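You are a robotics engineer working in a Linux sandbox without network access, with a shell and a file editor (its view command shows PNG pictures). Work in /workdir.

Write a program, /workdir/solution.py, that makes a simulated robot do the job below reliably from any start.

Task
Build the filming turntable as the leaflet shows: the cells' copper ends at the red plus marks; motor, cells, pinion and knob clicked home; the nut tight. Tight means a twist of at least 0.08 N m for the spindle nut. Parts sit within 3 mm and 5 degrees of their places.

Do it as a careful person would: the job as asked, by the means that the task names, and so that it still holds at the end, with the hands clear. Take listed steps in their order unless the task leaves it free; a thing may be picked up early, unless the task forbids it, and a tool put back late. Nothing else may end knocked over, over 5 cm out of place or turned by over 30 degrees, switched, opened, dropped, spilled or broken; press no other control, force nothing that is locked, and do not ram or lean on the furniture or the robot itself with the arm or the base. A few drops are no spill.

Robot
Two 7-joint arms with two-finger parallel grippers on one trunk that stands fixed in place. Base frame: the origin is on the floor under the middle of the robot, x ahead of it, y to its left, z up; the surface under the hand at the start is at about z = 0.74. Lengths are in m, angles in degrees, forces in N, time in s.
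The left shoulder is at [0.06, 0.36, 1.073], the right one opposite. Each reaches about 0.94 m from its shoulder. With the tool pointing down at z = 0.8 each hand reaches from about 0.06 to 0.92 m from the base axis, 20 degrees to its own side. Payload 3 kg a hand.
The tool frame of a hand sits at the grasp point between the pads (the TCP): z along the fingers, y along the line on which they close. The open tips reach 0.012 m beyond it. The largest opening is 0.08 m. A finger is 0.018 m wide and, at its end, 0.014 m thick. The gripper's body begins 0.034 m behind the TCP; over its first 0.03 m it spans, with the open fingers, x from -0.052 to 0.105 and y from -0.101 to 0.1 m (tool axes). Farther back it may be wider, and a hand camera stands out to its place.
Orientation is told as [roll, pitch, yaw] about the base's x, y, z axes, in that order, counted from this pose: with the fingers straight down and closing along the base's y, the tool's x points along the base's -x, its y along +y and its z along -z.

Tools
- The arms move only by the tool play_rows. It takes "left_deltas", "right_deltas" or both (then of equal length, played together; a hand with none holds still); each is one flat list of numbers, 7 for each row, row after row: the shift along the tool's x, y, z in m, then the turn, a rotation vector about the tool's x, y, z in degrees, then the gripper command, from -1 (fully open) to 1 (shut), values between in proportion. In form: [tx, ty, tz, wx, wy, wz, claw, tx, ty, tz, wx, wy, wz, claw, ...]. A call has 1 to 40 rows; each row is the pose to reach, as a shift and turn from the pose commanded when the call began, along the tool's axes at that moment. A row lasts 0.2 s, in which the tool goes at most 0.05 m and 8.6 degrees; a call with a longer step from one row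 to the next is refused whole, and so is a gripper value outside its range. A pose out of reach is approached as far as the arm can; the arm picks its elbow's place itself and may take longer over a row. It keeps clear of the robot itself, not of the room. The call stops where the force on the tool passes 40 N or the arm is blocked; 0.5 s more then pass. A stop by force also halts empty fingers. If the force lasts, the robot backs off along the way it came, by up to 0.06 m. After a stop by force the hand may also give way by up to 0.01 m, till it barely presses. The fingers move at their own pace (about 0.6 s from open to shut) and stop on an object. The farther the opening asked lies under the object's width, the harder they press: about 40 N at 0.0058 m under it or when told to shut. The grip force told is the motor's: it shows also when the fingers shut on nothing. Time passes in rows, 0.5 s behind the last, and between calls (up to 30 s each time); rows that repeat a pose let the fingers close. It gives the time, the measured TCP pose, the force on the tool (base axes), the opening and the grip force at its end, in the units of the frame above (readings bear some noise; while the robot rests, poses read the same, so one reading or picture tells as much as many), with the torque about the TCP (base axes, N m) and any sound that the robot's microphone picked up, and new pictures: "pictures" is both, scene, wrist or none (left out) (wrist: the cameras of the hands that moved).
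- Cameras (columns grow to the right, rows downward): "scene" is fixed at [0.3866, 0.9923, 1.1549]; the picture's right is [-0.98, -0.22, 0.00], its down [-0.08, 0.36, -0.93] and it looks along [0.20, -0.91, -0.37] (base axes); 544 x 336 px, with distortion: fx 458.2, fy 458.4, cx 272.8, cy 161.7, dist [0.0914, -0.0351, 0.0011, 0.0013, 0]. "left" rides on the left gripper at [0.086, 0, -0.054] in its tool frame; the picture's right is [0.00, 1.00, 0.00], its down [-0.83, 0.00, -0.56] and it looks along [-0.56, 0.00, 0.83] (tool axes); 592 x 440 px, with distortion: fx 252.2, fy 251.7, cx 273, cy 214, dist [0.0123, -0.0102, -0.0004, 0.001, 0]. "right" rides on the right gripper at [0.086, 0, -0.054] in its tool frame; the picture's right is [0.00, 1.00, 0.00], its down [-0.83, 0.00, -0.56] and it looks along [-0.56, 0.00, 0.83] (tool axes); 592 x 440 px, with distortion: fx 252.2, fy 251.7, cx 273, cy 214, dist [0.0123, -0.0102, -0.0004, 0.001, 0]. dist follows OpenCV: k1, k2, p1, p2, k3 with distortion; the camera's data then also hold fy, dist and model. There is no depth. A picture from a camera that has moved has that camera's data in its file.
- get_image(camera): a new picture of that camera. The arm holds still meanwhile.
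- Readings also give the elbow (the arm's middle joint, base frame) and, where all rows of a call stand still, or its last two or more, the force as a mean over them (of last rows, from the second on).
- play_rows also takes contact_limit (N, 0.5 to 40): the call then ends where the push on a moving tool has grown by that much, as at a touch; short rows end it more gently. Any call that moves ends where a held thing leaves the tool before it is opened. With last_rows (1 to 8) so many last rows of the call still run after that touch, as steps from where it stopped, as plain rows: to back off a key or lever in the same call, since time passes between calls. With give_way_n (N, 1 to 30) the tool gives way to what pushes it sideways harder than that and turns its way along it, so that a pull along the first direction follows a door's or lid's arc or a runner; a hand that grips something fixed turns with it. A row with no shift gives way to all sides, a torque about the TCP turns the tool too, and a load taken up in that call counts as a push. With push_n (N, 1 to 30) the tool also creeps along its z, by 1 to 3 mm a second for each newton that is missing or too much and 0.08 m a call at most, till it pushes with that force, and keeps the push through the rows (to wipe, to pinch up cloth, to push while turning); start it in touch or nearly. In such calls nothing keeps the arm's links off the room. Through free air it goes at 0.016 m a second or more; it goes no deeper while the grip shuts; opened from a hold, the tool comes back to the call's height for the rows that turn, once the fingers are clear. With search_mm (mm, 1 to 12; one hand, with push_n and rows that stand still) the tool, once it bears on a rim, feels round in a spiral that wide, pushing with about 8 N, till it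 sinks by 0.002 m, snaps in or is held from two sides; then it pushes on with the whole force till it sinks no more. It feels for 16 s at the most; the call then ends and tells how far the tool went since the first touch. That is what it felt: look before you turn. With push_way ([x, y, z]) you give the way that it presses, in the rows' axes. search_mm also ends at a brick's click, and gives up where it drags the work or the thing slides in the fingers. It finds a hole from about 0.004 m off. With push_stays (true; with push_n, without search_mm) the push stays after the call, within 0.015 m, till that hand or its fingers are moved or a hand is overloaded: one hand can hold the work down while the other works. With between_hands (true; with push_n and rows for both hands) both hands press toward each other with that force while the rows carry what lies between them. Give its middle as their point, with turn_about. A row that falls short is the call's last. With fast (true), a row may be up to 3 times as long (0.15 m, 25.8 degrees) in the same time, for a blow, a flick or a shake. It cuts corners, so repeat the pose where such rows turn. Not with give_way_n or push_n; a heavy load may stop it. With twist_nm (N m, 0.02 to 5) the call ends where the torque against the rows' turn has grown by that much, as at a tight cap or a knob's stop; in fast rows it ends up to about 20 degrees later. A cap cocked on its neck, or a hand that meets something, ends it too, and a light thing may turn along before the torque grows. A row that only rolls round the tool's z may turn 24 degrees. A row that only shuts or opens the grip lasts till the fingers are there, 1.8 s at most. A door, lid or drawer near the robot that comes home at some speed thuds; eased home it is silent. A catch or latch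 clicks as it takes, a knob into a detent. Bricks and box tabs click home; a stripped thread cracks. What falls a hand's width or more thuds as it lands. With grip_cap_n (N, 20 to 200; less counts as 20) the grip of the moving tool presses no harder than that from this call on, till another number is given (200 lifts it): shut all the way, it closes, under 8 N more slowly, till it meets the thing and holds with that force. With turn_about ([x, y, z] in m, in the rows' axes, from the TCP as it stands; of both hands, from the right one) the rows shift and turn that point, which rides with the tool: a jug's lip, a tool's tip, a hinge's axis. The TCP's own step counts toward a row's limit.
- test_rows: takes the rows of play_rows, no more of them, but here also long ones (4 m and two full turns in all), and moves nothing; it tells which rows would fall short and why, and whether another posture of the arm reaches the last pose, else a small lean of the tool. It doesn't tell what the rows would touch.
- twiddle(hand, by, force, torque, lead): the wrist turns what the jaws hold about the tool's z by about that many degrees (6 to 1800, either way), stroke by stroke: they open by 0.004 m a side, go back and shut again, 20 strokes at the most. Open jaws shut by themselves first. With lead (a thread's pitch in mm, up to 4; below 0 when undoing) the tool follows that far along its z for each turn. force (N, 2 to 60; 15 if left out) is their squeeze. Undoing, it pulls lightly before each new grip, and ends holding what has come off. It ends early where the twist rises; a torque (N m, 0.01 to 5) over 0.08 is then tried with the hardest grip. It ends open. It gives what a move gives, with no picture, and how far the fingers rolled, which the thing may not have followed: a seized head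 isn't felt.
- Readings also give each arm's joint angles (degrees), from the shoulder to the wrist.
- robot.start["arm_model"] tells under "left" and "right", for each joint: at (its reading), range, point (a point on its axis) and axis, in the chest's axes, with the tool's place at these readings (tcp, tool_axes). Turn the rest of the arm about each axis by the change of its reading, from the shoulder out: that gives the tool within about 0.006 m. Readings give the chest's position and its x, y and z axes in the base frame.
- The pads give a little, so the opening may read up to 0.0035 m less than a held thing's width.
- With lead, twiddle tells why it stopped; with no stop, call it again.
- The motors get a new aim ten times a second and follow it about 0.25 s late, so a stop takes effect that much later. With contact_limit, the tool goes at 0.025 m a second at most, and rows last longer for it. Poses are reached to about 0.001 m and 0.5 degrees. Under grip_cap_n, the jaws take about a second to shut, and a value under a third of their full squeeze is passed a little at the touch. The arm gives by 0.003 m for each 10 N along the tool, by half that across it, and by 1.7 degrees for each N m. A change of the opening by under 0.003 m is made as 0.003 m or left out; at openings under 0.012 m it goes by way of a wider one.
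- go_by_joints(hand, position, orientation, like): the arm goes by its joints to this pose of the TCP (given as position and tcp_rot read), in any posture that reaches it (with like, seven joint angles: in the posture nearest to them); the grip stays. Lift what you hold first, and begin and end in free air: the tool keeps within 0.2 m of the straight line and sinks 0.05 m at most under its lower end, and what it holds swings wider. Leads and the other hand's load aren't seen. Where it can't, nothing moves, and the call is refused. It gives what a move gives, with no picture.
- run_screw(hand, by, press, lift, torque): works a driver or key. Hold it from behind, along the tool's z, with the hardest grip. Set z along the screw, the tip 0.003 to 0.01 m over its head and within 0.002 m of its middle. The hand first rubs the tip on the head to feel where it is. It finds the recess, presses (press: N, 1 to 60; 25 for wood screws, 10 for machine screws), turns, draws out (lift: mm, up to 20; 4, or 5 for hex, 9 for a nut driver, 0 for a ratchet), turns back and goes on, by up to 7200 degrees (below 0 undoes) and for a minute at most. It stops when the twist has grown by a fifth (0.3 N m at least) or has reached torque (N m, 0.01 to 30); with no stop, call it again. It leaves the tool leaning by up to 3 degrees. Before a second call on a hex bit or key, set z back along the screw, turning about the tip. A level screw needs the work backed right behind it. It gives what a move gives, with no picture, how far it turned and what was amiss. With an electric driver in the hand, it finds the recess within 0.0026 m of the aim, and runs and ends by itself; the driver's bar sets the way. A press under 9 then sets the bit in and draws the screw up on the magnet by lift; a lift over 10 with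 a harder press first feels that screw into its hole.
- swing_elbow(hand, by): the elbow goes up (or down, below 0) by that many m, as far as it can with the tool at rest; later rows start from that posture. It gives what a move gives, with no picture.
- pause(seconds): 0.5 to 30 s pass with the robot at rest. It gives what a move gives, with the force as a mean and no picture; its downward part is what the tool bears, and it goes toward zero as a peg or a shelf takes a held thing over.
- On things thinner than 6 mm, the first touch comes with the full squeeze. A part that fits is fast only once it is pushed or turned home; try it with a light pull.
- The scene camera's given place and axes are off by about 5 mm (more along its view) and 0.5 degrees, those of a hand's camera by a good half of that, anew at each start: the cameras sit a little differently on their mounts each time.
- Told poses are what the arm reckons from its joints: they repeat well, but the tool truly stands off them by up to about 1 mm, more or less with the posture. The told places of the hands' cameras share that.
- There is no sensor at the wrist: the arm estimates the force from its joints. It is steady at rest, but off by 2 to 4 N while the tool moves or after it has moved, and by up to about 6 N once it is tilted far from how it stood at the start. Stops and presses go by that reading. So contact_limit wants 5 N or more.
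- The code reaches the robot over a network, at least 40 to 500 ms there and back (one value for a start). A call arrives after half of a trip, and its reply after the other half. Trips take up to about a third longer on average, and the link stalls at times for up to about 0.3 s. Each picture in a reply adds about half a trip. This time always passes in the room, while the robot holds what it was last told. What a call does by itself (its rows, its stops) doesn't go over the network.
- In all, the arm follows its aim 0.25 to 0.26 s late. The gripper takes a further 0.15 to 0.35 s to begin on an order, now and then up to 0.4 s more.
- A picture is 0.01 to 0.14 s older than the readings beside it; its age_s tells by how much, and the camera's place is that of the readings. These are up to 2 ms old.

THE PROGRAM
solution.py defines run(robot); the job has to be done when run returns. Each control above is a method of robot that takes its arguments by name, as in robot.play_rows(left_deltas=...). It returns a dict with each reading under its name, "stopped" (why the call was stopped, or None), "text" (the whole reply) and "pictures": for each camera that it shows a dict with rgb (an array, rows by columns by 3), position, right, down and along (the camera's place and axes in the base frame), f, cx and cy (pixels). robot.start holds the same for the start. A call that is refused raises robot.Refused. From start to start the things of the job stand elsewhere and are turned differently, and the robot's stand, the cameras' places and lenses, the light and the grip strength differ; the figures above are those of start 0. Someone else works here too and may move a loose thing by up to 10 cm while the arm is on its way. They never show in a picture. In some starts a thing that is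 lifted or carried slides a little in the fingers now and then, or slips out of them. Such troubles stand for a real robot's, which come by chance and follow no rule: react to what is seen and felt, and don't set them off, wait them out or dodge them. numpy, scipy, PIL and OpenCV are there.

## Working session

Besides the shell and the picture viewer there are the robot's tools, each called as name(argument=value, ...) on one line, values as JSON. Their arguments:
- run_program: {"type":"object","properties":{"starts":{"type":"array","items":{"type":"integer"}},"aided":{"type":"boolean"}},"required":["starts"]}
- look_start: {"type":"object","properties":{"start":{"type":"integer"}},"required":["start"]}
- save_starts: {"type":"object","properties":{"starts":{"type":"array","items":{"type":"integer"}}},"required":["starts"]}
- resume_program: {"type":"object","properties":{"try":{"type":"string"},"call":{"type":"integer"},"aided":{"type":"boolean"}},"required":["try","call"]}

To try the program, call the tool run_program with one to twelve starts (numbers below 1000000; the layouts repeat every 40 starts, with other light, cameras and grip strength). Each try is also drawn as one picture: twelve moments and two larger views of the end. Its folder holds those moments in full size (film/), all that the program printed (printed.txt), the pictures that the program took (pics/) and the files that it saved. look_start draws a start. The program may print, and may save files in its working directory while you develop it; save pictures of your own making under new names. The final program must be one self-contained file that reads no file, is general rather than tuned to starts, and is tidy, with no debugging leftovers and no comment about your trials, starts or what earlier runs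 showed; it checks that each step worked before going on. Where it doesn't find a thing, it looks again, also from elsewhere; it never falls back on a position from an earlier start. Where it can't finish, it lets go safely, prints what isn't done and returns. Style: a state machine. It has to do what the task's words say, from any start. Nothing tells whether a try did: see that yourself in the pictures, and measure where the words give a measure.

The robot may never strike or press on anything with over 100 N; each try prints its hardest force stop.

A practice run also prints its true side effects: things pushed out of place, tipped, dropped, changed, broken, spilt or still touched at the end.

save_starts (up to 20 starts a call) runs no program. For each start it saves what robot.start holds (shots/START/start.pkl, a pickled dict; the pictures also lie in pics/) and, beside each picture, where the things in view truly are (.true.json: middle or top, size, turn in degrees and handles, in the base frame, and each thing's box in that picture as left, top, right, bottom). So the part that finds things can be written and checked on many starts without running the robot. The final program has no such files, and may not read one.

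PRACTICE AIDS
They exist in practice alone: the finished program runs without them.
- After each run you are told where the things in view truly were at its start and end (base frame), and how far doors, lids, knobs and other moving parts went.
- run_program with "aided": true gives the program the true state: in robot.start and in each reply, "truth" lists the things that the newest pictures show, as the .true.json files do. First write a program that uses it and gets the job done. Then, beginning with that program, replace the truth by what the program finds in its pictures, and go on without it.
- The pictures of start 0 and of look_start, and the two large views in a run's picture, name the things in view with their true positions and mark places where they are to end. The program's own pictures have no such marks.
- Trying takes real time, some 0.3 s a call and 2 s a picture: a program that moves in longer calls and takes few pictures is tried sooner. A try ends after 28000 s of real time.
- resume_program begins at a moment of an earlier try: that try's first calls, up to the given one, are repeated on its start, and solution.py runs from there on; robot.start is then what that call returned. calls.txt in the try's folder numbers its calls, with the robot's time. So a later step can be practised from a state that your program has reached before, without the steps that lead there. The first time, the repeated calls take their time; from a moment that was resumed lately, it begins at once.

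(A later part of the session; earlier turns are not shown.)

```bash
cd /workdir && cat src/40_arm.py src/45_scene.py
```

```text
# ---------------------------------------------------------------------------------------------
# The arms
# ---------------------------------------------------------------------------------------------

FINGERS_DOWN = np.diag([-1.0, 1.0, -1.0])
FULL_OPENING = 80.0
CAMERA_PLACE = np.array([86.0, 0, -54])
CAMERA_ALONG = np.array([-0.5625, 0, 0.8268])
WRIST_BACK, WRIST_ASIDE = 207.0, 88.0
STRIDE = 40.0               # the length of a row on long ways
TOUCH, GIVE_WAY = 6, 2      # N
CLEAR_HEIGHT = 930.0
PARKED = (400, 360, 1100), (0, -39, 0, 150, 0, 68, 0)       # the tool's place, and the joint angles
READY = (580, 360, 1030), (0, -2, 0, 127, 0, 55, 0)


def hand_rotation(yaw, pitch=0.0):
    """Fingers down; the camera looks toward the yaw, and a positive pitch raises it."""
    return turn(Z * yaw) @ turn(Y * pitch) @ FINGERS_DOWN


def looking_pose(target, distance, rotation):
    return frame(target - rotation @ (CAMERA_ALONG * distance + CAMERA_PLACE), rotation)


class Mishap(Exception):
    """A move through free air did not get there."""


class Arm:
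    """One arm with its hand and camera. It keeps track of the pose that was last commanded."""

    def __init__(self, robot, side):
        self.robot, self.side = robot, side
        self.sign = 1 if side == 'left' else -1
        model = robot.start['arm_model'][side]
        self.shoulder = 1000 * (np.array(robot.start['chest position']) + model['point'][0])
        self.wall = np.inf          # how far out to its side it may meet a wall
        self.lens = Lens()
        self.read(robot.start)
        self.aim, self.aim_readings = self.tool, 1
        self.asked_opening = min(self.opening, FULL_OPENING)
        self.parked, self.clicked, self.failures = False, False, []

    def read(self, reply):
        angles = reply[self.side + '_tcp_rot']
        rotation = Rotation.from_euler('xyz', angles, degrees=True).as_matrix() @ FINGERS_DOWN
        self.tool = frame(1000 * np.array(reply[self.side + '_position']), rotation)
        self.opening = 1000 * reply[self.side + '_gripper_width']
        self.elbow = 1000 * np.array(reply[self.side + '_elbow'])
        self.text, self.stopped = reply['text'], reply['stopped']

    def call(self, name, **arguments):
        reply = getattr(self.robot, name)(**arguments)
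        self.read(reply)
        self.parked = False
        self.clicked |= 'heard' in self.text and ('snap' in self.text or 'click' in self.text)
        return reply

    def forget_aim(self):
        self.aim, self.aim_readings = self.tool, 0

    def twist(self, poses):
        """The wrist's turn from the middle of its travel, and the yaw of that middle."""
        x, z = poses[..., :3, 0], poses[..., :3, 2]
        level = x + (z - Z) * x[..., 2:] / (1 - z[..., 2:])
        middle = heading(poses[..., :3, 3] - self.shoulder) - 45 * self.sign
        return wrap(heading(-level) - middle), middle

    def effort(self, poses):
        """A cost for each pose: it grows toward the arm's limits, and near poses that went wrong."""
        wrists = poses[:, :3, 3] - WRIST_BACK * poses[:, :3, 2]
        span = wrists - self.shoulder
        along = np.sum(span * poses[:, :3, 2], axis=1)
        stretch = np.hypot(np.sqrt(np.sum(span * span, axis=1) - along ** 2) - WRIST_ASIDE, along)
        strain = np.max([(stretch - 560) / 148, (420 - stretch) / 130,
                         (self.sign * wrists[:, 1] - self.wall + 200) / 90,
                         (np.abs(self.twist(poses)[0]) - 70) / 80], axis=0).clip(0)
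        costs = np.where(strain < 1, 4 * strain ** 3, np.inf)
        for failed in self.failures:
            apart = np.linalg.norm((poses - failed)[:, :3] * (1, 1, 1, 0.01), axis=(1, 2))
            costs += 4 * ramp(apart, 0.9, 0.2)
        return costs

    def path(self, poses, step, turn_step=8.0):
        """Poses, a row apart, from the aim through the given ones. Each of these lasts two rows."""
        def split(pose):
            return np.r_[pose[:3, 3], turn_vector(swing(-Z, pose[:3, 2])), sum(self.twist(pose))]

        last = split(self.aim)
        for pose in poses:
            change = split(pose) - last
            count = max(np.linalg.norm(change[:3]) / step, (np.linalg.norm(change[3:6]) + abs(change[6])) / turn_step)
            for share in np.linspace(0, 1, int(np.ceil(count)) + 1)[1:]:
                state = last + share * change
                yield frame(state[:3], turn(state[3:6]) @ hand_rotation(state[6]))
            last = last + change
            yield pose

    def play(self, poses, **options):
        """One call of rows. False if it was stopped or fell short."""
        back, rows = inverse(self.aim), []
        for pose in poses:
            relative = back @ pose
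            rows += [*relative[:3, 3] / 1000, *turn_vector(relative[:3, :3]),
                     1 - 2 * self.asked_opening / FULL_OPENING]
        self.call('play_rows', **{self.side + '_deltas': [float(v) for v in rows]}, **options)
        if self.stopped or 'out of reach' in self.text or 'push_n' in options:
            self.forget_aim()
            return not self.stopped and 'out of reach' not in self.text
        self.aim = poses[-1]
        self.steady_aim()
        return True

    def steady_aim(self):
        """Brings the aim toward the mean of the poses read at it."""
        error = self.tool[:3, 3] - self.aim[:3, 3]
        self.aim_readings = self.aim_readings + 1 if np.linalg.norm(error) < 2 else 1
        share = 1 / min(self.aim_readings, 8)
        off = turn(share * turn_vector(self.tool[:3, :3] @ self.aim[:3, :3].T))
        self.aim = frame(self.aim[:3, 3] + share * error, off @ self.aim[:3, :3])

    def raise_elbow(self):
        """The elbow sags sideways as the hand turns; it is brought back before it can meet the room."""
        across = unit(np.cross(Z, self.tool[:3, 3] - WRIST_BACK * self.tool[:3, 2] - self.shoulder))
        if not -100 < self.sign * (self.elbow - self.shoulder) @ across < 40:
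            self.call('swing_elbow', hand=self.side, by=0.12)
            self.forget_aim()

    def move(self, *poses, opening=None, step=STRIDE):
        """Goes through the poses in straight lines, in free air."""
        if opening is not None:
            self.asked_opening = float(np.clip(opening, 0, FULL_OPENING))
        rows = list(self.path(poses, step))
        for batch in np.array_split(rows, np.ceil(len(rows) / 16)):
            done, why = self.play(batch), self.stopped or 'out of reach'
            done = done or not self.stopped and np.linalg.norm((self.tool - batch[-1])[:3] * (60, 60, 60, 1)) < 8
            if step == STRIDE:
                self.raise_elbow()
            if not done:
                self.failures += [] if 'held thing' in why else [poses[-1]]
                raise Mishap(f'the {self.side} hand did not get there: {why}')

    def feel(self, pose, step):
        """Goes slowly toward the pose, and stops at a touch."""
        rows = list(self.path([pose], step))
        for batch in np.array_split(rows, np.ceil(len(rows) / 40)):
            if not self.play(batch, contact_limit=TOUCH):
                break

    def travel(self, pose, terrain, load=np.empty((0, 3)), opening=None):
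        """Goes up as far as the hand and its load need to clear everything, across, and down."""
        cloud = np.vstack([hand_cloud(0, FULL_OPENING)[::2], load])
        lift = np.clip(20 - terrain.gaps(np.array([self.aim, *self.path([pose], 12)]), cloud)[:, -1].min(), 0, 200)
        corners = [shifted(self.aim, Z * lift), shifted(pose, Z * lift)] if lift else []
        self.move(*corners, pose, opening=opening)

    def set_opening(self, opening):
        self.asked_opening = float(np.clip(opening, 0, FULL_OPENING))
        if not self.play([self.aim] * 4):
            self.play([self.aim] * 4)

    def lift(self, rise, step=15.0):
        """Draws straight up, as far as that goes."""
        top = shifted(self.aim, Z * rise)
        if rise > 0 and not self.play(list(self.path([top], step))) and self.stopped:
            self.play(list(self.path([top], step)))

    def press(self, force, poses=None, **options):
        """Pushes straight down, through the poses if any are given."""
        self.play(poses or [self.aim] * 8, push_n=force, push_way=[float(v) for v in -self.aim[2, :3]], **options)

    def bear_down(self, force):
        """Pushes straight down and gives way sideways, so that nothing is wedged or shoved."""
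        self.press(force, give_way_n=GIVE_WAY)

    def twiddle(self, by, lead, torque):
        """Turns the thing between the fingers, and gives the angle by which they rolled."""
        reply = self.call('twiddle', hand=self.side, by=float(by), lead=lead, torque=torque)
        self.asked_opening = 0 if self.opening < NUT.solids[0].radius * 2 + 2 else self.opening
        self.forget_aim()
        return reply.get('fingers rolled', 0)

    def take_posture(self, place, angles):
        """Goes by the joints, which also puts the elbow right; failing that, in a straight line."""
        self.lift(CLEAR_HEIGHT - self.aim[2, 3], STRIDE)
        place = np.multiply(place, (1, self.sign, 1))
        try:
            self.call('go_by_joints', hand=self.side, position=(place / 1000).tolist(), orientation=[0, 0, 0],
                      like=list(angles))
            self.forget_aim()
        except self.robot.Refused:
            self.move(frame(place, hand_rotation(0)))
        if self.stopped:
            raise Mishap(f'the {self.side} arm did not get there: {self.stopped}')

    def park(self):
        if not self.parked:
            self.take_posture(*PARKED)
            self.parked = True

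    def look(self):
        picture = self.robot.get_image(camera=self.side)['pictures'][self.side]
        return View(picture, self.lens, self.tool, self.opening)


# ---------------------------------------------------------------------------------------------
# What is known of the bench
# ---------------------------------------------------------------------------------------------

@dataclass(eq=False)
class Part:
    kind: Kind
    pose: np.ndarray
    troubles: int = 0
    shifts: int = 0             # how often it has been set down elsewhere
    looks: tuple = ()           # the tool's poses from which it has been looked at


@dataclass(eq=False)
class Seat:
    kind: Kind
    pose: np.ndarray            # in the housing's frame
    taken: bool = False
    fast: bool = False          # its part was heard to click, or felt to be tight
    forced: int = 0             # how often its part has been given the last push or turn


class Scene:
    """The board, the housing with what has been built into it, and the loose parts."""

    def __init__(self, board, housing, shoulders):
        self.board, self.housing, self.assembly, self.loose = board, housing, HOUSING, []
        self.seats = [Seat(kind, pose) for kind in LEAFLET_ORDER for pose in kind.seats]
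        self.vain = {kind: [] for kind in LEAFLET_ORDER}        # places that proved not to hold it
        on_board = carry(inverse(board), np.dstack([PLAN, PLAN[..., 0] * 0]))
        self.bench = ((np.min([np.linalg.norm(PLAN - shoulder[:2], axis=2) for shoulder in shoulders], axis=0) < 920)
                      & (on_board[..., 0] < 270) & (np.abs(on_board[..., 1]) < BENCH_HALF - 60))

    def free_seats(self, kind):
        return [seat for seat in self.seats if seat.kind is kind and not seat.taken]

    def next_kind(self):
        return next((seat.kind for seat in self.seats if not seat.taken), None)

    def build(self, part, seat):
        self.loose.remove(part)
        seat.taken = True
        self.assembly = Shape(self.assembly.solids + seat.kind.shape.at(seat.pose), HOUSING.spacing, HOUSING.patch)

    def doubt(self, kind, places):
        """How often each place has proved not to hold the kind."""
        return sum((np.linalg.norm(places[..., :2] - vain[:2], axis=-1) < 15 for vain in self.vain[kind]), 0)

    def rename(self, part, kind):
        """The part has proved to be of this kind. True if the one that was taken for that may be the other."""
        others = [other for other in self.loose if other.kind is kind]
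        for other in others:
            other.kind = part.kind
        part.kind = kind
        return any(not self.doubt(other.kind, other.pose[:3, 3]) for other in others)

    def refresh_around(self, part, views):
        for other in self.loose:
            if other is not part and np.linalg.norm((other.pose - part.pose)[:3, 3]) < 70:
                seen = spot_part(other.kind, views, other.pose[:3, 3])
                if seen.quality > 0.2 and np.linalg.norm((seen.pose - part.pose)[:3, 3]) > 12:
                    other.pose = seen.pose

    def follow_housing(self, views):
        """Takes over the housing's pose from close views. False if they don't show it near where it was."""
        known = level_frame(*self.housing[:2, 3], BOARD_Z, heading(self.housing[:3, 0]))
        for step in (1, 3):
            turns = [known @ level_frame(0, 0, 0, 1.2 * step * k) for k in range(-2, 3)]
            rough = match(self.assembly, views, turns, lattice(step, 5 * step, 5 * step, 0))[0].pose
            change = fit(self.assembly, views, lambda v, _: nudged(rough, v), (2, 2, 0.7, 0.2, 0.2, 1))
            self.quality = rate(self.assembly, views, nudged(rough, change)).quality
            if self.quality > 0.22:
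                self.housing = nudged(rough, change)
                return True
        return False

    def find_housing(self, views):
        """The same from far views, wherever it has gone."""
        if not self.follow_housing(best_views(views, self.housing[:3, 3], 3, 80)):
            housing = spot_housing(views)
            if housing is None:
                return False
            self.housing = housing
        return True

    def fixtures(self):
        return SLAB.at(self.board) + HOLDERS.at(self.board)

    def solids(self, without=None):
        parts = [part for part in self.loose if part is not without]
        return (self.fixtures() + self.assembly.at(self.housing)
                + [solid for part in parts for solid in part.kind.shape.at(part.pose)])

    def cover(self, centre, without=None):
        """What might hide a thing at this place."""
        return Shape([solid for solid in self.solids(without)
                      if np.linalg.norm(solid.pose[:3, 3] - centre) < np.linalg.norm(solid.half) + 60])

    def terrain(self, without=None):
        return Terrain(self.solids(without) + LEAFLET.at(self.board) + WALLS.at(self.board))

    def blobs(self, kind, views, count):
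        """The places where the kind's paint stands out most, apart from things that are known."""
        family = NEUTRALS if kind.paint in NEUTRALS else (kind.paint,)
        known = Shape([solid for solid in self.fixtures() + self.assembly.at(self.housing) if solid.paint in family]
                      + [solid for part in self.loose for solid in part.kind.shape.at(part.pose)]
                      + LEAFLET.at(self.board))
        plan = from_above(views, lambda view: view.paint(kind.paint).clip(0) * view.beside(known, np.eye(4)),
                          BOARD_Z + 8)
        radius = kind.shape.solids[0].radius
        plan = disc_mean(plan, radius) - disc_mean(plan, 2 * radius + 6)
        plan *= self.bench * 0.5 ** self.doubt(kind, PLAN)
        least = max(0.06, 0.3 * plan.max())
        return [np.array([x, y, BOARD_Z + 6]) for x, y in peaks(plan, count, kind.shape.radius + radius, least)]

    def sight(self, kind, views, place):
        """The sighting of a part at a blob. In the housing it may lie higher up along the line of sight."""
        views = best_views(views, place, 2)
        rises = (0, 20, 40) if np.linalg.norm((place - self.housing[:3, 3])[:2]) < 130 else (0,)
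        sight = views[0].eye - place
        return max((spot_part(kind, views, place + sight * rise / sight[2]) for rise in rises),
                   key=lambda sighting: sighting.evidence)

    def search_housing(self, kind, views):
        """The likeliest pose of a grey or black part in or on the housing, where it makes no blob."""
        terrain, spots = self.terrain(), carry(self.housing, lattice(3, 126, 90, 0))
        spots[:, 2] = terrain.widened[(*terrain.cells(spots).T, 3)] + np.ptp(kind.shape.cloud[:, 2]) / 2
        spots = np.vstack([spots, carry(self.housing @ kind.seats[0], lattice(1.5, 3, 3, 9))])
        middle, found = self.housing[:3, 3] + Z * 25, []
        views = best_views(views, middle, 2, 80)
        for axis in directions(30, 90 if kind.reversible else 180):
            scores = sum(view.agreement(kind.shape, axis_frame(middle, axis), spots - middle)[0] for view in views)
            scores = (scores - np.median(scores)) * 0.7 ** self.doubt(kind, spots)
            found.append((scores.max(), axis_frame(spots[scores.argmax()], axis)))
        return max(found, key=lambda pair: pair[0])[1]

    def take_stock(self, views):
        """Finds the loose parts anew: one kind after another, and the look-alikes together."""
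        self.loose = []
        plain = sorted(set(LEAFLET_ORDER) - set(LOOK_ALIKES), key=lambda kind: -kind.shape.radius)
        for group in [[kind] for kind in plain] + [LOOK_ALIKES]:
            wanted = [kind for kind in group for _ in self.free_seats(kind)]
            kind = self.next_kind() if self.next_kind() in group else group[0]
            places = self.blobs(kind, views, len(wanted)) if wanted else []
            seen = [{kind: self.sight(kind, views, place) for kind in set(wanted)} for place in places]
            kinds = max(itertools.permutations(wanted, len(seen)),
                        key=lambda kinds: sum(sightings[kind].quality - 0.1 * self.doubt(kind, place)
                                              for sightings, kind, place in zip(seen, kinds, places)))
            self.loose += [Part(kind, sightings[kind].pose) for sightings, kind in zip(seen, kinds)]

        kind = self.next_kind()
        others = [part for part in self.loose if part.kind is not kind]
        doubt = min((self.doubt(kind, part.pose[:3, 3]) for part in self.loose if part.kind is kind), default=9)
        if kind and kind.paint in NEUTRALS and doubt:
            inside = Part(kind, self.search_housing(kind, views))
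            if self.doubt(kind, inside.pose[:3, 3]) < doubt:
                self.loose = others + [inside]


class Terrain:
    """The height of all things as seen from above, widened by each of the margins."""

    CORNER, SIZE = PLAN[0, 0].astype(int), (PLAN[-1, -1] - PLAN[0, 0]).astype(int)
    MARGINS = (1, 2, 4, 8, 14)
    CROWDING = np.array([np.inf, 7.0, 2.0, 1.0, 0.3, 0.0])

    def __init__(self, solids):
        heights = np.full(self.SIZE, TABLE_Z, np.float32)
        for solid in solids:
            middle, reach = solid.pose[:2, 3], (np.abs(solid.pose[:3, :3]) @ solid.half)[:2] + 1
            (x0, y0), (x1, y1) = self.cells(middle - reach), self.cells(middle + reach)
            ground = np.mgrid[x0:x1, y0:y1].reshape(2, -1).T + self.CORNER - middle
            eye, inward = np.array([*middle, 1e6]), inverse(solid.pose)
            rays = np.column_stack([ground / 1e6, np.full(len(ground), -1.0)]) @ inward[:3, :3].T
            tops = 1e6 - solid.hit(carry(inward, eye), rays).reshape(x1 - x0, y1 - y0)
            heights[x0:x1, y0:y1] = np.maximum(heights[x0:x1, y0:y1], tops)
        self.heights, widened = heights, []
        for more in np.diff(self.MARGINS, prepend=0):
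            heights = cv2.dilate(heights, cv2.getStructuringElement(cv2.MORPH_ELLIPSE, (2 * more + 1,) * 2))
            widened.append(heights)
        self.widened = np.dstack(widened)

    def cells(self, points):
        return np.clip(points[..., :2] - self.CORNER + 0.5, 0, self.SIZE - 1).astype(int)

    def gaps(self, poses, cloud):
        """For each pose and margin, how far the cloud stays above everything."""
        points = cloud @ poses[:, :3, :3].transpose(0, 2, 1) + poses[:, None, :3, 3]
        cells = self.cells(points)
        return (points[..., 2:] - self.widened[cells[..., 0], cells[..., 1]]).min(axis=1)

    def crowding(self, poses, cloud):
        """A cost for each pose: infinite where the cloud would touch, 0 where it has ample room."""
        return self.CROWDING[np.sum(self.gaps(poses, cloud) > 0.7, axis=1)]

    def free_spots(self, radius):
        """Places on the board that have nothing within the radius."""
        flat = np.uint8(np.abs(self.heights - BOARD_Z) < 0.5)
        room = cv2.distanceTransform(flat, cv2.DIST_L2, 5)[::20, ::20]
        return np.argwhere(room > radius) * 20 + self.CORNER
```

```bash
cd /workdir && cat src/50_plan.py
```

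```text
# ---------------------------------------------------------------------------------------------
# Planning
# ---------------------------------------------------------------------------------------------

PICK_GAP, RELEASE_GAP = 4.0, 2.5
SPINS = np.array([level_frame(0, 0, 0, yaw) for yaw in range(0, 360, 10)])


@dataclass
class Hold:
    """A way to hold a part: the tool's pose in the part's frame, and the width between the pads."""
    pose: np.ndarray
    width: float
    cost: float = 0.0


@dataclass
class Goals:
    """Poses that would do for a part, what each costs, and the seat that each stands for."""
    poses: np.ndarray
    costs: np.ndarray
    seats: list
    gap: float = RELEASE_GAP
    slant: float = 52
    roll: float = 20


@dataclass
class Move:
    cost: float
    arm: Arm
    hold: Hold
    grasp: np.ndarray           # the tool's pose at the pick
    place: np.ndarray           # the part's pose at the end, in the housing's frame
    seat: Seat                  # None where the part is only set down


@lru_cache(maxsize=None)
def holds(kind, makeshift=False):
    """The holds square across a part, and on request those that only serve to shift it."""
    grips = [(level, 0, 0, 0.2 * rank) for rank, level in enumerate(kind.levels)]
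    if makeshift:
        grips += [(sign * level, sign * skew, side, 1.5 + abs(side) / 4) for level, skew in kind.makeshift
                  for sign in (-1, 1) for side in ((0, -5, 5) if skew else (0,))]
    found = []
    for (level, skew, side, cost), pitch in itertools.product(grips, range(-180, 180, 5)):
        cos, sin = np.cos(np.radians(pitch)), abs(np.sin(np.radians(pitch)))
        if skew and (sin < 0.7 or pitch % 10):
            continue
        deepest = (level - kind.floor - 9 * sin) / cos if cos > 0.6 else 7
        rotation = turn(X * skew) @ hand_rotation(0, pitch)
        width = round(np.ptp(kind.shape.cloud @ rotation[:, 1])) if skew else kind.width
        found += [Hold(frame(Z * level + rotation @ (side, 0, beyond - FINGER_TIP), rotation), width,
                       cost + 0.3 * (7 - beyond))
                  for beyond in sorted({min(option, deepest) for option in (7, 5.5, 4, 2)})
                  if beyond >= 3.5 * sin * sin]
    return found


def efforts(arm, hold, goals):
    """What each goal costs with this hold, apart from crowding."""
    tools = goals.poses @ hold.pose
    lean = angle_between(tools[:, :3, 2], -Z)
    roll = np.abs(90 - angle_between(tools[:, :3, 1], Z))
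    fits = (lean <= goals.slant) & (roll <= goals.roll)
    costs = np.full(len(tools), np.inf)
    if fits.any():
        costs[fits] = (goals.costs + lean / 15 + roll / 8)[fits] + arm.effort(tools[fits])
    return costs


def best_goal(arm, hold, goals, terrain, bound=np.inf):
    """The cost and the index of the best goal for this hold, or (inf, None)."""
    costs, cloud = efforts(arm, hold, goals), hand_cloud(hold.width, hold.width + 2 * goals.gap)
    best, order = (np.inf, None), np.argsort(costs)
    for first in range(0, len(order), 8):
        batch = order[first:first + 8]
        batch = batch[costs[batch] < min(bound, best[0])]
        if not len(batch):
            break
        totals = costs[batch] + terrain.crowding(goals.poses[batch] @ hold.pose, cloud)
        if totals.min() < best[0]:
            best = totals.min(), batch[totals.argmin()]
    return best


def pick_goals(pose):
    return Goals(pose @ SPINS, np.zeros(len(SPINS)), [None] * len(SPINS), gap=PICK_GAP)


def seat_goals(kind, scene):
    """The part in any of its free seats, best with the camera looking in over the housing."""
    flips = [np.eye(4)] + [frame(0, turn(Y * 180))] * (kind.lies and kind.reversible)
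    seats, poses = zip(*((seat, scene.housing @ seat.pose @ flip @ spin)
                         for seat in scene.free_seats(kind) for flip in flips for spin in SPINS))
    poses = np.array(poses)
    inward = (scene.housing - poses)[:, :3, 3] * (1, 1, 0)
    facing = np.sum(np.cross(poses[:, :3, 1], Z) * inward, axis=1)
    return Goals(poses, (1 - np.clip(facing / 50, -1, 1)) * 0.6, seats, slant=kind.slant, roll=6)


def resting_pose(kind, spot, yaw, tilt):
    attitude = level_frame(0, 0, 0, yaw) @ frame(0, turn(Y * tilt))
    return shifted(attitude, (*spot, BOARD_Z - carry(attitude, kind.shape.cloud)[:, 2].min()))


def clears_board(kind, hold):
    tools = resting_pose(kind, (0, 0), 0, 90 * kind.lies) @ SPINS @ hold.pose
    cloud = hand_cloud(hold.width, hold.width + 2 * PICK_GAP)
    return (cloud @ tools[:, 2, :3].T + tools[:, 2, 3]).min(axis=0).max() > BOARD_Z + 0.8


def rest_goals(part, seats, terrain, arms):
    """The part set down on the board; the costs include those of taking it on to a seat."""
    kind, onward = part.kind, []
    for arm in arms:
        best = np.inf, None
        for hold in holds(kind):
            cost = hold.cost + best_goal(arm, hold, seats, terrain, best[0] - hold.cost)[0]
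            if cost < best[0] and clears_board(kind, hold):
                best = cost, hold
        onward += [(arm, *best)] if best[1] else []

    def later(pose):
        return min((cost + best_goal(arm, hold, pick_goals(pose), terrain)[0] for arm, cost, hold in onward),
                   default=np.inf)

    spots = terrain.free_spots(kind.shape.radius + 12)
    farthest = np.max([np.linalg.norm(spots - arm.shoulder[:2], axis=1) for arm in arms], axis=0)
    bother = 3 * ramp(farthest, 660, 860) + np.linalg.norm(spots - part.pose[:2, 3], axis=1) / 300
    chosen = []
    for k in np.argsort(bother):
        if len(chosen) < 12 and all(np.linalg.norm(spots[k] - spots[other]) > 45 for other in chosen):
            chosen.append(k)

    # A part that is let go at a slant falls level; one that should stand may be laid down as a last resort.
    tilts = {tilt: abs(abs(tilt) - 90) / 8 + 12 * (not kind.lies)
             for tilt in range(-180, 180, 10) if abs(abs(tilt) - 90) <= 30}
    tilts.update({} if kind.lies else {tilt: abs(tilt) / 8 for tilt in range(-40, 41, 10)})
    poses, costs = [], []
    for k in chosen:
        standing = 0 if kind.lies else later(resting_pose(kind, spots[k], 0, 0))
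        for yaw in range(0, 360, 20):
            lying = {side: later(resting_pose(kind, spots[k], yaw, 90 * side)) if kind.lies else 0
                     for side in (-1, 1)}
            poses += [resting_pose(kind, spots[k], yaw, tilt) for tilt in tilts]
            costs += [bother[k] / 3 + cost + standing + lying[1 if tilt > 0 else -1] for tilt, cost in tilts.items()]
    return Goals(np.reshape(poses, (-1, 4, 4)), np.array(costs), [None] * len(poses))


def plan_move(part, scene, arms, candidates, goals, terrain, bound=40):
    """The easiest way for one of the arms to take the part to one of the goals, or None."""
    picks, least_goal, best = pick_goals(part.pose), goals.costs.min(initial=np.inf), None
    options = [(hold.cost + 0.5 * arm.parked + efforts(arm, hold, picks).min(), arm, hold)
               for arm in arms for hold in candidates]
    for least, arm, hold in sorted(options, key=lambda option: option[0]):
        if least + least_goal >= bound:
            break
        cost = hold.cost + 0.5 * arm.parked
        pick_cost, pick = best_goal(arm, hold, picks, terrain, bound - cost - least_goal)
        if pick is not None:
            goal_cost, goal = best_goal(arm, hold, goals, terrain, bound - cost - pick_cost)
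            if cost + pick_cost + goal_cost < bound:
                bound = cost + pick_cost + goal_cost
                best = Move(bound, arm, hold, picks.poses[pick] @ hold.pose,
                            inverse(scene.housing) @ goals.poses[goal], goals.seats[goal])
    return best


def plan_part(part, scene, arms, patience):
    """Takes the part to its seat, or first to a better place if that saves more than the patience."""
    terrain, seats = scene.terrain(part), seat_goals(part.kind, scene)
    direct = plan_move(part, scene, arms, holds(part.kind), seats, terrain)
    if direct and direct.cost < 5 + patience:
        return direct
    rests = rest_goals(part, seats, terrain, arms)
    return plan_move(part, scene, arms, holds(part.kind, True), rests, terrain,
                     direct.cost - patience if direct else 40) or direct


def plan_set_down(part, held, move, scene, arms):
    """The move, changed so that it ends on the board; failing that, where it began."""
    terrain, hold = scene.terrain(part), Hold(inverse(held), move.hold.width)
    rests = rest_goals(part, seat_goals(part.kind, scene), terrain, arms)
    best = best_goal(move.arm, hold, rests, terrain)[1]
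    place = move.grasp @ held if best is None else rests.poses[best]
    return Move(0, move.arm, hold, move.grasp, inverse(scene.housing) @ place, None)


def viewpoints(arm, target, distance, terrain, cover, used):
    """Two poses from which the arm's camera sees the target from different sides, and their cost."""
    outward = heading(target - arm.shoulder)
    options = list(itertools.product((0, 40, 90), (0, 15, 30), range(0, 360, 20)))
    poses = np.array([looking_pose(target, distance + farther,
                                   turn(turn(Z * outward) @ Y * -lean) @ hand_rotation(outward + yaw))
                      for farther, lean, yaw in options])
    eyes = poses[:, :3, :3] @ CAMERA_PLACE + poses[:, :3, 3]
    around = target + lattice(8, 8, 8, 0) + Z * 4
    costs = arm.effort(poses) + np.array(options) @ (1 / 40, 1 / 15, 0)
    costs += np.where(terrain.gaps(poses, hand_cloud(FULL_OPENING, FULL_OPENING))[:, -1] > 15, 0, np.inf)
    costs += 4 * ramp(angle_between(eyes - target, Z), 45, 70)
    costs += [5 * cover.hides(eye, around).mean() if cost < np.inf else 0 for eye, cost in zip(eyes, costs)]
    costs += sum(2 * ramp(np.linalg.norm(eyes - carry(pose, CAMERA_PLACE), axis=1), 50, 20) for pose in used)
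    sights = unit(eyes - target)
    turning = angle_between(poses[:, :3, 0], arm.aim[:3, 0]) / 150
    pairs = (costs + turning)[:, None] + costs + 6 * ramp(sights @ sights.T, 0.76, 0.95) - sights @ sights.T
    first, second = np.unravel_index(pairs.argmin(), pairs.shape)
    return pairs.min(), poses[first], poses[second]
```

```bash
cd /workdir && cat src/60_builder.py; cat dev/log.py
```

```text
# ---------------------------------------------------------------------------------------------
# The state machine
# ---------------------------------------------------------------------------------------------

STATIONS = ((500, 380, 20), (720, 380, 5), (720, 110, 5), (500, 110, 20))       # x, y, pitch
SURVEY_HEIGHT = 970.0
CALIBRATION_LOOKS = ((-40, 0, 190), (20, 0, 230), (80, 20, 200), (150, 0, 190))     # yaw, pitch, distance
LEAST_QUALITY = 0.12
EASED, GENTLE, FIRM, HARD = 4, 8, 24, 30    # N
SNUG_TWIST, TIGHT_TWIST = 0.1, 0.16         # N m
THUMB_OPENING = 10.0
MOST_SETBACKS = 14


class State(Enum):
    SURVEY = auto()         # look over the bench and list the loose parts
    CHOOSE = auto()         # take the next step of the leaflet
    LOCATE = auto()         # look closely at the part
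    PLAN = auto()           # choose arm, hold and seat
    PICK = auto()
    SET_DOWN = auto()       # put the part on the board, to take it anew
    ALIGN = auto()          # bring it over its seat, by sight
    INSERT = auto()         # let it in, by feel
    PRESS = auto()          # push it home
    THUMB = auto()          # the same from above, where it slides in the fingers
    SCREW = auto()
    TIGHTEN = auto()
    CHECK = auto()          # let go and see whether it sits right
    RECOVER = auto()        # free the hand after a mishap
    FINISH = auto()
    DONE = auto()


class Builder:
    """Each state is the method of its name, which gives the next state."""

    def __init__(self, robot):
        self.robot = robot
        self.arms = [Arm(robot, side) for side in ('right', 'left')]
        self.scene = self.part = self.move = None
        self.held = None            # the part's pose in the tool's frame, while it is held
        self.setbacks = 0           # since the last step that was done

    def run(self):
        state = State.SURVEY
        while state is not State.DONE:
            try:
                state = getattr(self, state.name.lower())()
            except Exception as mishap:         # whatever has gone wrong, the hand is freed first
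                self.arm.forget_aim()
                state = self.setback(mishap, State.RECOVER)
        missing = [kind.name for kind in LEAFLET_ORDER if self.scene is None or self.scene.free_seats(kind)]
        print('Not done: ' + ', '.join(missing) if missing else 'The turntable is built.')

    def setback(self, what, then):
        print('Setback:', what)
        self.setbacks += 1
        if self.part is not None:
            self.part.troubles += 1
        if self.setbacks <= MOST_SETBACKS:
            return then
        return {1: State.RECOVER, 2: State.FINISH}.get(self.setbacks - MOST_SETBACKS, State.DONE)

    # Helpers ---------------------------------------------------------------------------------

    def use(self, arm, afresh=False):
        for other in self.arms:
            if other is not arm:
                other.park()
        self.arm = arm
        if afresh or arm.parked:
            arm.take_posture(*READY)

    def holding(self):
        slack = 5.0 if self.move.seat is None else 2.5
        return self.held is not None and abs(self.arm.opening + PAD_GIVE - self.move.hold.width) < slack

    def load(self):
        return np.empty((0, 3)) if self.held is None else carry(self.held, self.part.kind.shape.cloud[::5])

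    def goal(self):
        """The tool's pose that puts the held part where it is meant to go."""
        return self.scene.housing @ self.move.place @ inverse(self.held)

    def rise(self):
        return self.arm.tool[2, 3] - self.goal()[2, 3]

    def look_down(self, pose, terrain, opening=None):
        """A view from beside the pose, where the camera has what is under the fingers straight below it."""
        load = self.load()
        poses = np.array([pose @ frame(X * -aside) for aside in (70, 50, 30, 0)])
        poses[:, 2, 3] = pose[2, 3]
        room = terrain.gaps(poses, np.vstack([hand_cloud(0, FULL_OPENING), load]))[:, -1]
        poses[:, 2, 3] += np.clip(12 - room, 0, 60)
        costs = self.arm.effort(poses) + np.clip(12 - room, 0, None) / 15 + np.arange(len(poses))
        self.arm.travel(poses[costs.argmin()], terrain, load, opening)
        return self.arm.look()

    def let_go(self):
        """Opens and draws straight up; the part is taken to stay where it is."""
        arm = self.arm
        if self.held is not None:
            centre, axis = (arm.tool @ self.held)[:3, [3, 2]].T
            self.part.pose, self.held = axis_frame(centre, axis), None
        arm.set_opening(max(arm.opening, self.move.hold.width + 2 * RELEASE_GAP))
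        arm.lift(45)

    def lose(self):
        return self.setback(f'the {self.part.kind.name} has slipped', State.RECOVER)

    # States ----------------------------------------------------------------------------------

    def survey(self):
        views, housing = [], None
        for arm in sorted(self.arms, key=lambda arm: arm is not self.arm):
            self.use(arm, afresh=True)
            seen = []
            for x, y, pitch in STATIONS + 25 * np.sin(self.setbacks * np.array([1.7, 2.9, 0])):
                arm.move(frame((x, y * arm.sign, SURVEY_HEIGHT), hand_rotation(0, pitch)), opening=FULL_OPENING)
                seen.append(arm.look())
            if not arm.lens.known:
                balance_white(seen)
                housing = spot_housing(seen)
                if housing is None:
                    return self.setback('no housing in sight', State.SURVEY)
                close, outward = [], heading(housing[:3, 3] - arm.shoulder)
                for yaw, pitch, distance in CALIBRATION_LOOKS:
                    target = np.r_[housing[:2, 3], BOARD_Z + 12]
                    arm.move(looking_pose(target, distance, hand_rotation(outward - arm.sign * yaw, pitch)))
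                    close.append(arm.look())
                housing = calibrate(close, housing)
                if rate(HOUSING, close, housing).quality < 2 * LEAST_QUALITY:
                    arm.lens = Lens()
                    return self.setback('the housing is not where it seemed', State.SURVEY)
                arm.lens.known = True
                for view in seen:
                    view.renew()
            views += seen
        if self.scene is None:
            self.scene = Scene(spot_board(views, housing), housing, [arm.shoulder for arm in self.arms])
            for arm in self.arms:
                arm.wall = arm.sign * self.scene.board[1, 3] + BENCH_HALF
        elif not self.scene.find_housing(views):
            return self.setback('no housing in sight', State.SURVEY)
        self.scene.take_stock(views)
        return State.CHOOSE

    def choose(self):
        kind = self.scene.next_kind()
        if kind is None:
            return State.FINISH
        parts = [part for part in self.scene.loose if part.kind is kind]
        if not parts:
            return self.setback(f'no {kind.name} in sight', State.SURVEY)
        self.part = min(parts, key=lambda part: (part.troubles + 3 * self.scene.doubt(kind, part.pose[:3, 3]),
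                                                 -part.pose[0, 3]))
        if self.part.troubles < 4:
            return State.LOCATE
        self.scene.vain[kind].append(self.part.pose[:3, 3])
        return State.SURVEY

    def locate(self):
        scene, part = self.scene, self.part
        centre, terrain = part.pose[:3, 3], scene.terrain()
        cover = scene.cover(centre, part)
        options = {arm: viewpoints(arm, centre, 130 + 0.8 * part.kind.shape.radius, terrain, cover, part.looks)
                   for arm in self.arms}
        self.use(min(options, key=lambda arm: options[arm][0] + arm.parked))
        views, poses = [], options[self.arm][1:]
        for pose in poses:
            self.arm.travel(pose, terrain, opening=FULL_OPENING)
            views.append(self.arm.look())
        part.looks += poses

        rivals = [kind for kind in LOOK_ALIKES if scene.free_seats(kind)] if part.kind in LOOK_ALIKES else [part.kind]
        seen = {kind: find_pose(kind, views, centre, cover) for kind in rivals}
        kind = max(seen, key=lambda kind: seen[kind].merit)
        if seen[kind].quality < max(LEAST_QUALITY, kind.sure * 0.8 ** scene.doubt(kind, centre)):
            scene.vain[part.kind].append(centre)
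            return self.setback(f'the {part.kind.name} is not where it was', State.SURVEY)
        part.pose = seen[kind].pose
        if kind is not part.kind:
            scene.vain[part.kind].append(centre)
            return self.setback(f'that is the {kind.name}', State.CHOOSE if scene.rename(part, kind) else State.SURVEY)
        scene.refresh_around(part, views)
        return State.PLAN

    def plan(self):
        self.move = plan_part(self.part, self.scene, self.arms, 2 * self.part.shifts)
        if self.move is None:
            return self.setback(f'no way to take the {self.part.kind.name}', State.CHOOSE)
        self.use(self.move.arm)
        if self.move.seat is not None and self.part.kind.blinds:
            terrain = self.scene.terrain()
            above = shifted(self.scene.housing @ self.move.place @ self.move.hold.pose, Z * 70)
            if not self.scene.follow_housing([self.look_down(above, terrain)]):
                return self.setback('the housing is not where it was', State.SURVEY)
        return State.PICK

    def pick(self):
        arm, part, hold, scene = self.arm, self.part, self.move.hold, self.scene
        shape, cover = part.kind.shape, scene.cover(part.pose[:3, 3], part)
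        pose = self.move.grasp @ inverse(hold.pose)
        views = [self.look_down(shifted(self.move.grasp, Z * 45), scene.terrain(), hold.width + 2 * PICK_GAP)]
        seen = follow(shape, views, pose, cover, reach=4, height=0.2, tilt=0.3)
        if seen.quality < LEAST_QUALITY:
            return self.setback(f'the {part.kind.name} has moved', State.LOCATE)

        grasp = seen.pose @ hold.pose
        clear = 6 + np.ptp(carry(pose, shape.cloud)[:, 2])
        arm.move(shifted(grasp, Z * max(clear, arm.aim[2, 3] - grasp[2, 3])), shifted(grasp, Z * clear))
        arm.feel(grasp, step=3)
        if np.linalg.norm(arm.tool[:3, 3] - grasp[:3, 3]) > 2.2:
            arm.failures.append(self.move.grasp)
            arm.lift(45)
            return self.setback(f'the fingers did not get down beside the {part.kind.name}', State.CHOOSE)

        views.append(arm.look())
        slant = abs(90 * part.kind.lies - angle_between(pose[:3, 2], Z))
        seen = follow(shape, views, seen.pose, cover, reach=2, height=1.5, tilt=0.3 + 0.15 * slant)
        if seen.quality < LEAST_QUALITY:
            arm.lift(45)
            return self.setback(f'the {part.kind.name} is not between the fingers', State.CHOOSE)
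        off = (seen.pose @ hold.pose - arm.tool)[:3, 3]
        if np.linalg.norm(off) > 1.2:
            arm.feel(shifted(arm.aim, off), step=1)
        self.held, arm.clicked = squared(inverse(arm.tool) @ seen.pose, inverse(hold.pose)), False
        arm.set_opening(0)
        if not self.holding():
            arm.failures.append(self.move.grasp)
            self.let_go()
            return self.setback(f'no good grip on the {part.kind.name}', State.CHOOSE)
        if self.move.seat is None:
            return State.SET_DOWN
        off = self.goal()[:3, 3] - arm.tool[:3, 3]
        if (part.kind.clicks or part.kind.lead) and np.linalg.norm(off[:2]) < 2 and abs(off[2]) < part.kind.mouth:
            return State.SCREW if part.kind.lead else State.PRESS
        return State.ALIGN

    def set_down(self):
        arm, part = self.arm, self.part
        arm.lift(12, step=4)
        arm.travel(shifted(self.goal(), Z * 12), self.scene.terrain(part), self.load())
        arm.feel(shifted(self.goal(), -3 * Z), step=2)
        self.let_go()
        part.shifts += 1
        if self.setbacks > MOST_SETBACKS:
            return State.FINISH
        return State.LOCATE if part.shifts < 4 else self.setback('one more shift', State.LOCATE)

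    def align(self):
        arm, kind, scene = self.arm, self.part.kind, self.scene
        arm.lift(12, step=4)
        views = [self.look_down(shifted(self.goal(), Z * (kind.entry + 30)), scene.terrain(self.part))]
        held = self.held
        for rise in (kind.entry + 6, kind.entry + 3):
            if not self.holding():
                return self.lose()
            self.held = follow_held(kind.shape, views, held)
            past = [view.without(kind.shape, view.tool @ self.held) for view in views]
            if not kind.blinds and not scene.follow_housing(past):
                return self.setback('the housing is not where it was', State.RECOVER)
            goal = self.goal()
            arm.move(shifted(goal, Z * max(rise, arm.aim[2, 3] - goal[2, 3])), shifted(goal, Z * rise), step=20)
            views += [arm.look()] if len(views) < 2 else []
        return State.INSERT

    def insert(self):
        arm, kind = self.arm, self.part.kind
        arm.feel(shifted(self.goal(), -Z), step=1.5)
        if self.rise() > kind.mouth and self.holding():
            arm.bear_down(GENTLE)
        if self.rise() > kind.mouth and self.holding():
            arm.press(GENTLE, search_mm=3)
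        if not self.holding():
            return self.lose()
        if self.rise() <= kind.mouth:
            return State.SCREW if kind.lead else State.PRESS
        arm.lift(25)
        return self.setback(f'the {kind.name} did not go in', State.RECOVER if self.part.troubles % 3 == 2 else State.ALIGN)

    def press(self):
        arm, kind = self.arm, self.part.kind
        if kind.clicks:
            for force in (GENTLE, FIRM):
                if not arm.clicked:
                    arm.bear_down(force)
            arm.bear_down(EASED)
            return State.CHECK if arm.clicked or self.move.seat.fast else State.THUMB
        if self.rise() > 1.2:
            arm.bear_down(GENTLE)
        if self.rise() > 1.2 and not kind.lies:
            about = arm.aim @ self.held
            arm.press(GENTLE, [about @ level_frame(0, 0, 0, 12 * share) @ inverse(self.held)
                               for share in np.sin(np.linspace(0, 2 * np.pi, 17))])
        return State.CHECK

    def thumb(self):
        arm, centre = self.arm, (self.arm.tool @ self.held)[:3, 3]
        self.let_go()
        lowest = np.array([9 * np.clip(-20 * arm.aim[2, 0], -1, 1), 0, FINGER_TIP])
        pose = shifted(arm.aim, centre - carry(arm.aim, lowest))
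        arm.move(shifted(pose, Z * 20), opening=THUMB_OPENING, step=5)
        arm.feel(pose, step=2)
        for force in (FIRM, HARD):
            if not arm.clicked:
                arm.bear_down(force)
        arm.bear_down(EASED)
        arm.lift(10)
        self.move.seat.forced += 1
        self.move.seat.fast = self.move.seat.forced > 1
        return State.CHECK

    def screw(self):
        """Runs the nut down. The hand lags behind it, so its rise is reckoned from the turns."""
        arm, kind, rise = self.arm, self.part.kind, self.rise()
        for _ in range(4):
            rise -= arm.twiddle(900, kind.lead, SNUG_TWIST) * kind.lead / 360
            stopped = arm.stopped
            arm.feel(shifted(arm.aim, Z * (max(rise, 0) - self.rise())), step=1.5)
            if stopped:
                break
        if not stopped or 'twist' not in stopped:
            return State.CHECK
        if rise < 3:
            return State.TIGHTEN
        arm.twiddle(-900, -kind.lead, 2 * TIGHT_TWIST)
        return self.setback(f'the {kind.name} binds', State.ALIGN) if self.holding() else State.CHECK

    def tighten(self):
        """Bears down, so that the housing can't turn along, and turns till the twist is there."""
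        arm, seat = self.arm, self.move.seat
        arm.set_opening(0)
        if self.holding():
            arm.bear_down(GENTLE)
            arm.press(GENTLE, [arm.aim @ level_frame(0, 0, 0, angle) for angle in range(1, 16)],
                      twist_nm=SNUG_TWIST if seat.forced else TIGHT_TWIST)
            seat.fast = 'torque grew' in (arm.stopped or '')
            seat.forced += 1
        return State.CHECK

    def check(self):
        arm, part, scene, seat = self.arm, self.part, self.scene, self.move.seat
        kind, above = part.kind, shifted(arm.tool, Z * 45)
        seat.fast |= kind.clicks and arm.clicked
        self.let_go()
        arm.set_opening(FULL_OPENING)
        views = [arm.look(), self.look_down(above, scene.terrain())]
        if not scene.follow_housing([view.without(kind.shape, part.pose) for view in views]) and not kind.blinds:
            return self.setback('the housing is not where it was', State.SURVEY)
        meant = scene.housing @ self.move.place
        seen = follow(kind.shape, views, meant, scene.cover(meant[:3, 3], part), reach=4, height=3, tilt=3)
        off = (seen.pose - meant)[:3, 3]
        self.seen = seen, meant
        if (seen.quality < LEAST_QUALITY or np.linalg.norm(off) > 2.6 or np.linalg.norm(off[:2]) > kind.leeway
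                or angle_between(seen.pose[:3, 2], meant[:3, 2]) > 5):
            return self.setback(f'the {kind.name} does not sit right', State.LOCATE)
        if (kind.clicks or kind.lead) and not seat.fast:
            return self.setback(f'the {kind.name} is not fast', State.LOCATE)
        scene.build(part, seat)
        self.setbacks = 0
        return State.CHOOSE

    def recover(self):
        arm = self.arm
        if arm.opening < 3 or arm.asked_opening > 0:
            self.held = None
        arm.lift(min(30, CLEAR_HEIGHT - arm.aim[2, 3]))
        if self.held is None:
            return State.SURVEY if self.setbacks <= MOST_SETBACKS else State.FINISH
        self.move = plan_set_down(self.part, self.held, self.move, self.scene, self.arms)
        return State.SET_DOWN

    def finish(self):
        if self.held is not None:
            self.arm.feel(shifted(self.arm.aim, Z * (TABLE_Z - self.arm.aim[2, 3])), step=4)
            self.let_go()
        for arm in self.arms:
            arm.park()
        return State.DONE


def run(robot):
    Builder(robot).run()


import pickle,time,traceback
np.set_printoptions(precision=1,suppress=True,linewidth=220)
import builtins
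_T=open('trace.txt','w')
def print(*a,**k):
    builtins.print(*a,file=_T,flush=True)
    if str(a[0]).startswith(('Setback','Not done','The turn','Traceback','sim ')): builtins.print(*a)
LOG=[]; CALLS=[]; NOW=dict(t=0,b=None,state=None,truth=None,calls=0)
_call=Arm.call
def _logged_call(self,name,**kw):
    try: r=_call(self,name,**kw)
    except self.robot.Refused as e: print('       REFUSED',name,e); raise
    NOW['t']=r['time_s']; NOW['calls']+=1; self.force=np.array(r.get(self.side+'_mean force') or r[self.side+'_ft_force'])
    CALLS.append((self.side,name,kw,r['time_s'],self.tool,r[self.side+'_joint angles'],self.elbow,self.opening,self.stopped,self.force,r[self.side+'_torque'],NOW['state']))
    if name=='swing_elbow' and not self.stopped: return r
    extra=[l for l in self.text.split('\n') if l.startswith(('heard','fingers rolled')) or 'first touch' in l or 'out of reach' in l]
    special={k:v for k,v in kw.items() if k in('push_n','search_mm','contact_limit','twist_nm','by')}
    if extra or self.stopped or special:
        b=NOW['b']; rise=' rise %.1f'%b.rise() if b.held is not None else ''
        st=(self.stopped or '').split('): ')[-1].split(';')[0].replace('the force on the tool changed by as much as was asked','touch')
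        print('      ',special,rise,'F',self.force,'w %.1f'%self.opening,st,*extra)
    return r
Arm.call=_logged_call
def _look(self):
    r=self.robot.get_image(camera=self.side); p=r['pictures'][self.side]; b=NOW['b']; NOW['truth']=r.get('truth'); NOW['calls']+=1
    q={k:v for k,v in p.items() if k!='rgb'}; q['png']=cv2.imencode('.png',p['rgb'])[1]
    LOG.append(dict(picture=q,side=self.side,tool=self.tool,opening=self.opening,truth=r.get('truth'),state=NOW['state'],step=NOW['step'],t=NOW['t'],
        kind=b.part.kind.name if b.part else None,held=b.held,part=b.part.pose if b.part else None,housing=b.scene.housing if b.scene else None,
        built=[(s.kind.name,s.pose) for s in b.scene.seats if s.taken] if b.scene else [],place=b.move.place if b.move else None,hold=b.move.hold.pose if b.move else None))
    return View(p,self.lens,self.tool,self.opening)
Arm.look=_look
def _true(name,near):
    c=[t for t in NOW['truth'] or [] if t['name'].endswith(name)]
    if c:
        t=min(c,key=lambda t:np.linalg.norm(1000*np.array(t['centre'])-near)); return 1000*np.array(t['centre']),t
    return None,None
def _report(b,state,nxt):
    p=b.part; s=''
    if state is State.SURVEY and b.scene:
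        s='H %s yaw %.1f board %s '%(b.scene.housing[:3,3],heading(b.scene.housing[:3,0]),b.scene.board[:2,3])+' '.join('%s%s'%(q.kind.name[:3],q.pose[:2,3].round().astype(int)) for q in b.scene.loose)
        if NOW['truth'] is not None:
            T=[t for x in LOG[-16:] for t in x['truth']]; NOW['truth']=T
            s+='\n        errors '+' '.join('%s %.0f'%(q.kind.name[:3],np.linalg.norm(_true(q.kind.name,q.pose[:3,3])[0]-q.pose[:3,3])) for q in b.scene.loose if _true(q.kind.name,q.pose[:3,3])[0] is not None)
    if state is State.LOCATE:
        s='%s tilt %.0f yaw %.0f'%(p.pose[:3,3],angle_between(p.pose[:3,2],Z),heading(p.pose[:3,2])); c,t=_true(p.kind.name,p.pose[:3,3])
        if t: s+='  err %s true tilt %s yaw %s'%(p.pose[:3,3]-c,t['tilt'],t['yaw'])
    if state is State.PLAN and b.move:
        m=b.move; s='%s cost %.1f lean %.0f/%.0f %s w %.0f in hand %s'%(m.arm.side,m.cost,angle_between(m.grasp[:3,2],-Z),angle_between((m.place@m.hold.pose)[:3,2],-Z),'seat' if m.seat is not None else 'STAGE',m.hold.width,inverse(m.hold.pose)[:3,3])
    if state in(State.PICK,State.ALIGN) and b.held is not None:
        s='held %s pitch %.1f w %.1f'%(b.held[:3,3],turn_vector(swing(inverse(b.move.hold.pose)[:3,2],b.held[:3,2]))[1],b.arm.opening); c,t=_true(p.kind.name,b.arm.tool[:3,3])
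        if t: s+=' true %s'%carry(inverse(LOG[-1]['tool']),c)
    if state in(State.ALIGN,State.CHECK):
        H=b.scene.housing; s+=' H %s yaw %.1f q %.2f'%(H[:3,3],heading(H[:3,0]),getattr(b.scene,'quality',0)); c,t=_true('housing',H[:3,3])
        if t:
            TH=level_frame(c[0],c[1],748,t['yaw']+90)@frame(X*18); s+=' true %s %s'%(TH[:2,3],t['yaw']+90); c,t=_true(p.kind.name,b.arm.tool[:3,3])
            if t and b.held is not None:
                T=inverse(H)@LOG[-1]['tool']; s+=' REL %s tilt %s'%(T[:3,:3].T@((T@b.held)[:3,3]-carry(inverse(TH),c)),t['tilt'])
    if state is State.CHECK and hasattr(b,'seen'):
        seen,meant=b.seen; s+=' | off %s ang %.1f q %.2f'%(seen.pose[:3,3]-meant[:3,3],angle_between(seen.pose[:3,2],meant[:3,2]),seen.quality); c,t=_true(p.kind.name,meant[:3,3])
        if t: s+=' true off %s tilt %s'%(c-meant[:3,3],t['tilt'])
    if s or state is not State.CHOOSE: print('%4.0f c%d %s %s %s'%(NOW['t'],NOW['calls'],state.name,p.kind.name if p else '',s))
def _wrap(state):
    f=getattr(Builder,state.name.lower())
    def g(self):
        NOW['state']=state.name; NOW['step']=NOW.get('step',0)+1
        try: nxt=f(self)
        except Mishap:
            print('%4.0f c%d %s %s MISHAP at %s elbow %s'%(NOW['t'],NOW['calls'],state.name,self.part.kind.name if self.part else '',self.arm.tool[:3,3],self.arm.elbow)); raise
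        except Exception:
            print(traceback.format_exc()); raise
        try: _report(self,state,nxt)
        except Exception: print(traceback.format_exc())
        if STOP_AFTER and self.scene and any(s.kind.name==STOP_AFTER and s.taken for s in self.scene.seats) and nxt is State.CHOOSE: return State.FINISH
        return nxt
    setattr(Builder,state.name.lower(),g)
STOP_AFTER=None
for _s in State:
    if _s is not State.DONE: _wrap(_s)
def run(robot):
    b=NOW['b']=Builder(robot); t0=time.process_time()
    try: b.run()
    except Exception: print(traceback.format_exc())
    import resource
    print('sim %.0f s, cpu %.0f s, rss %d MB, elbow out %s'%(NOW['t'],time.process_time()-t0,resource.getrusage(0).ru_maxrss/1024,[int(a.wall+20-max(c[6][1]*a.sign for c in CALLS if c[0]==a.side)) for a in b.arms]))
    pickle.dump(dict(views=LOG,calls=CALLS,lens={a.side:(a.lens.error,a.lens.white) for a in b.arms},board=b.scene.board if b.scene else None),open('log.pkl','wb'))
```

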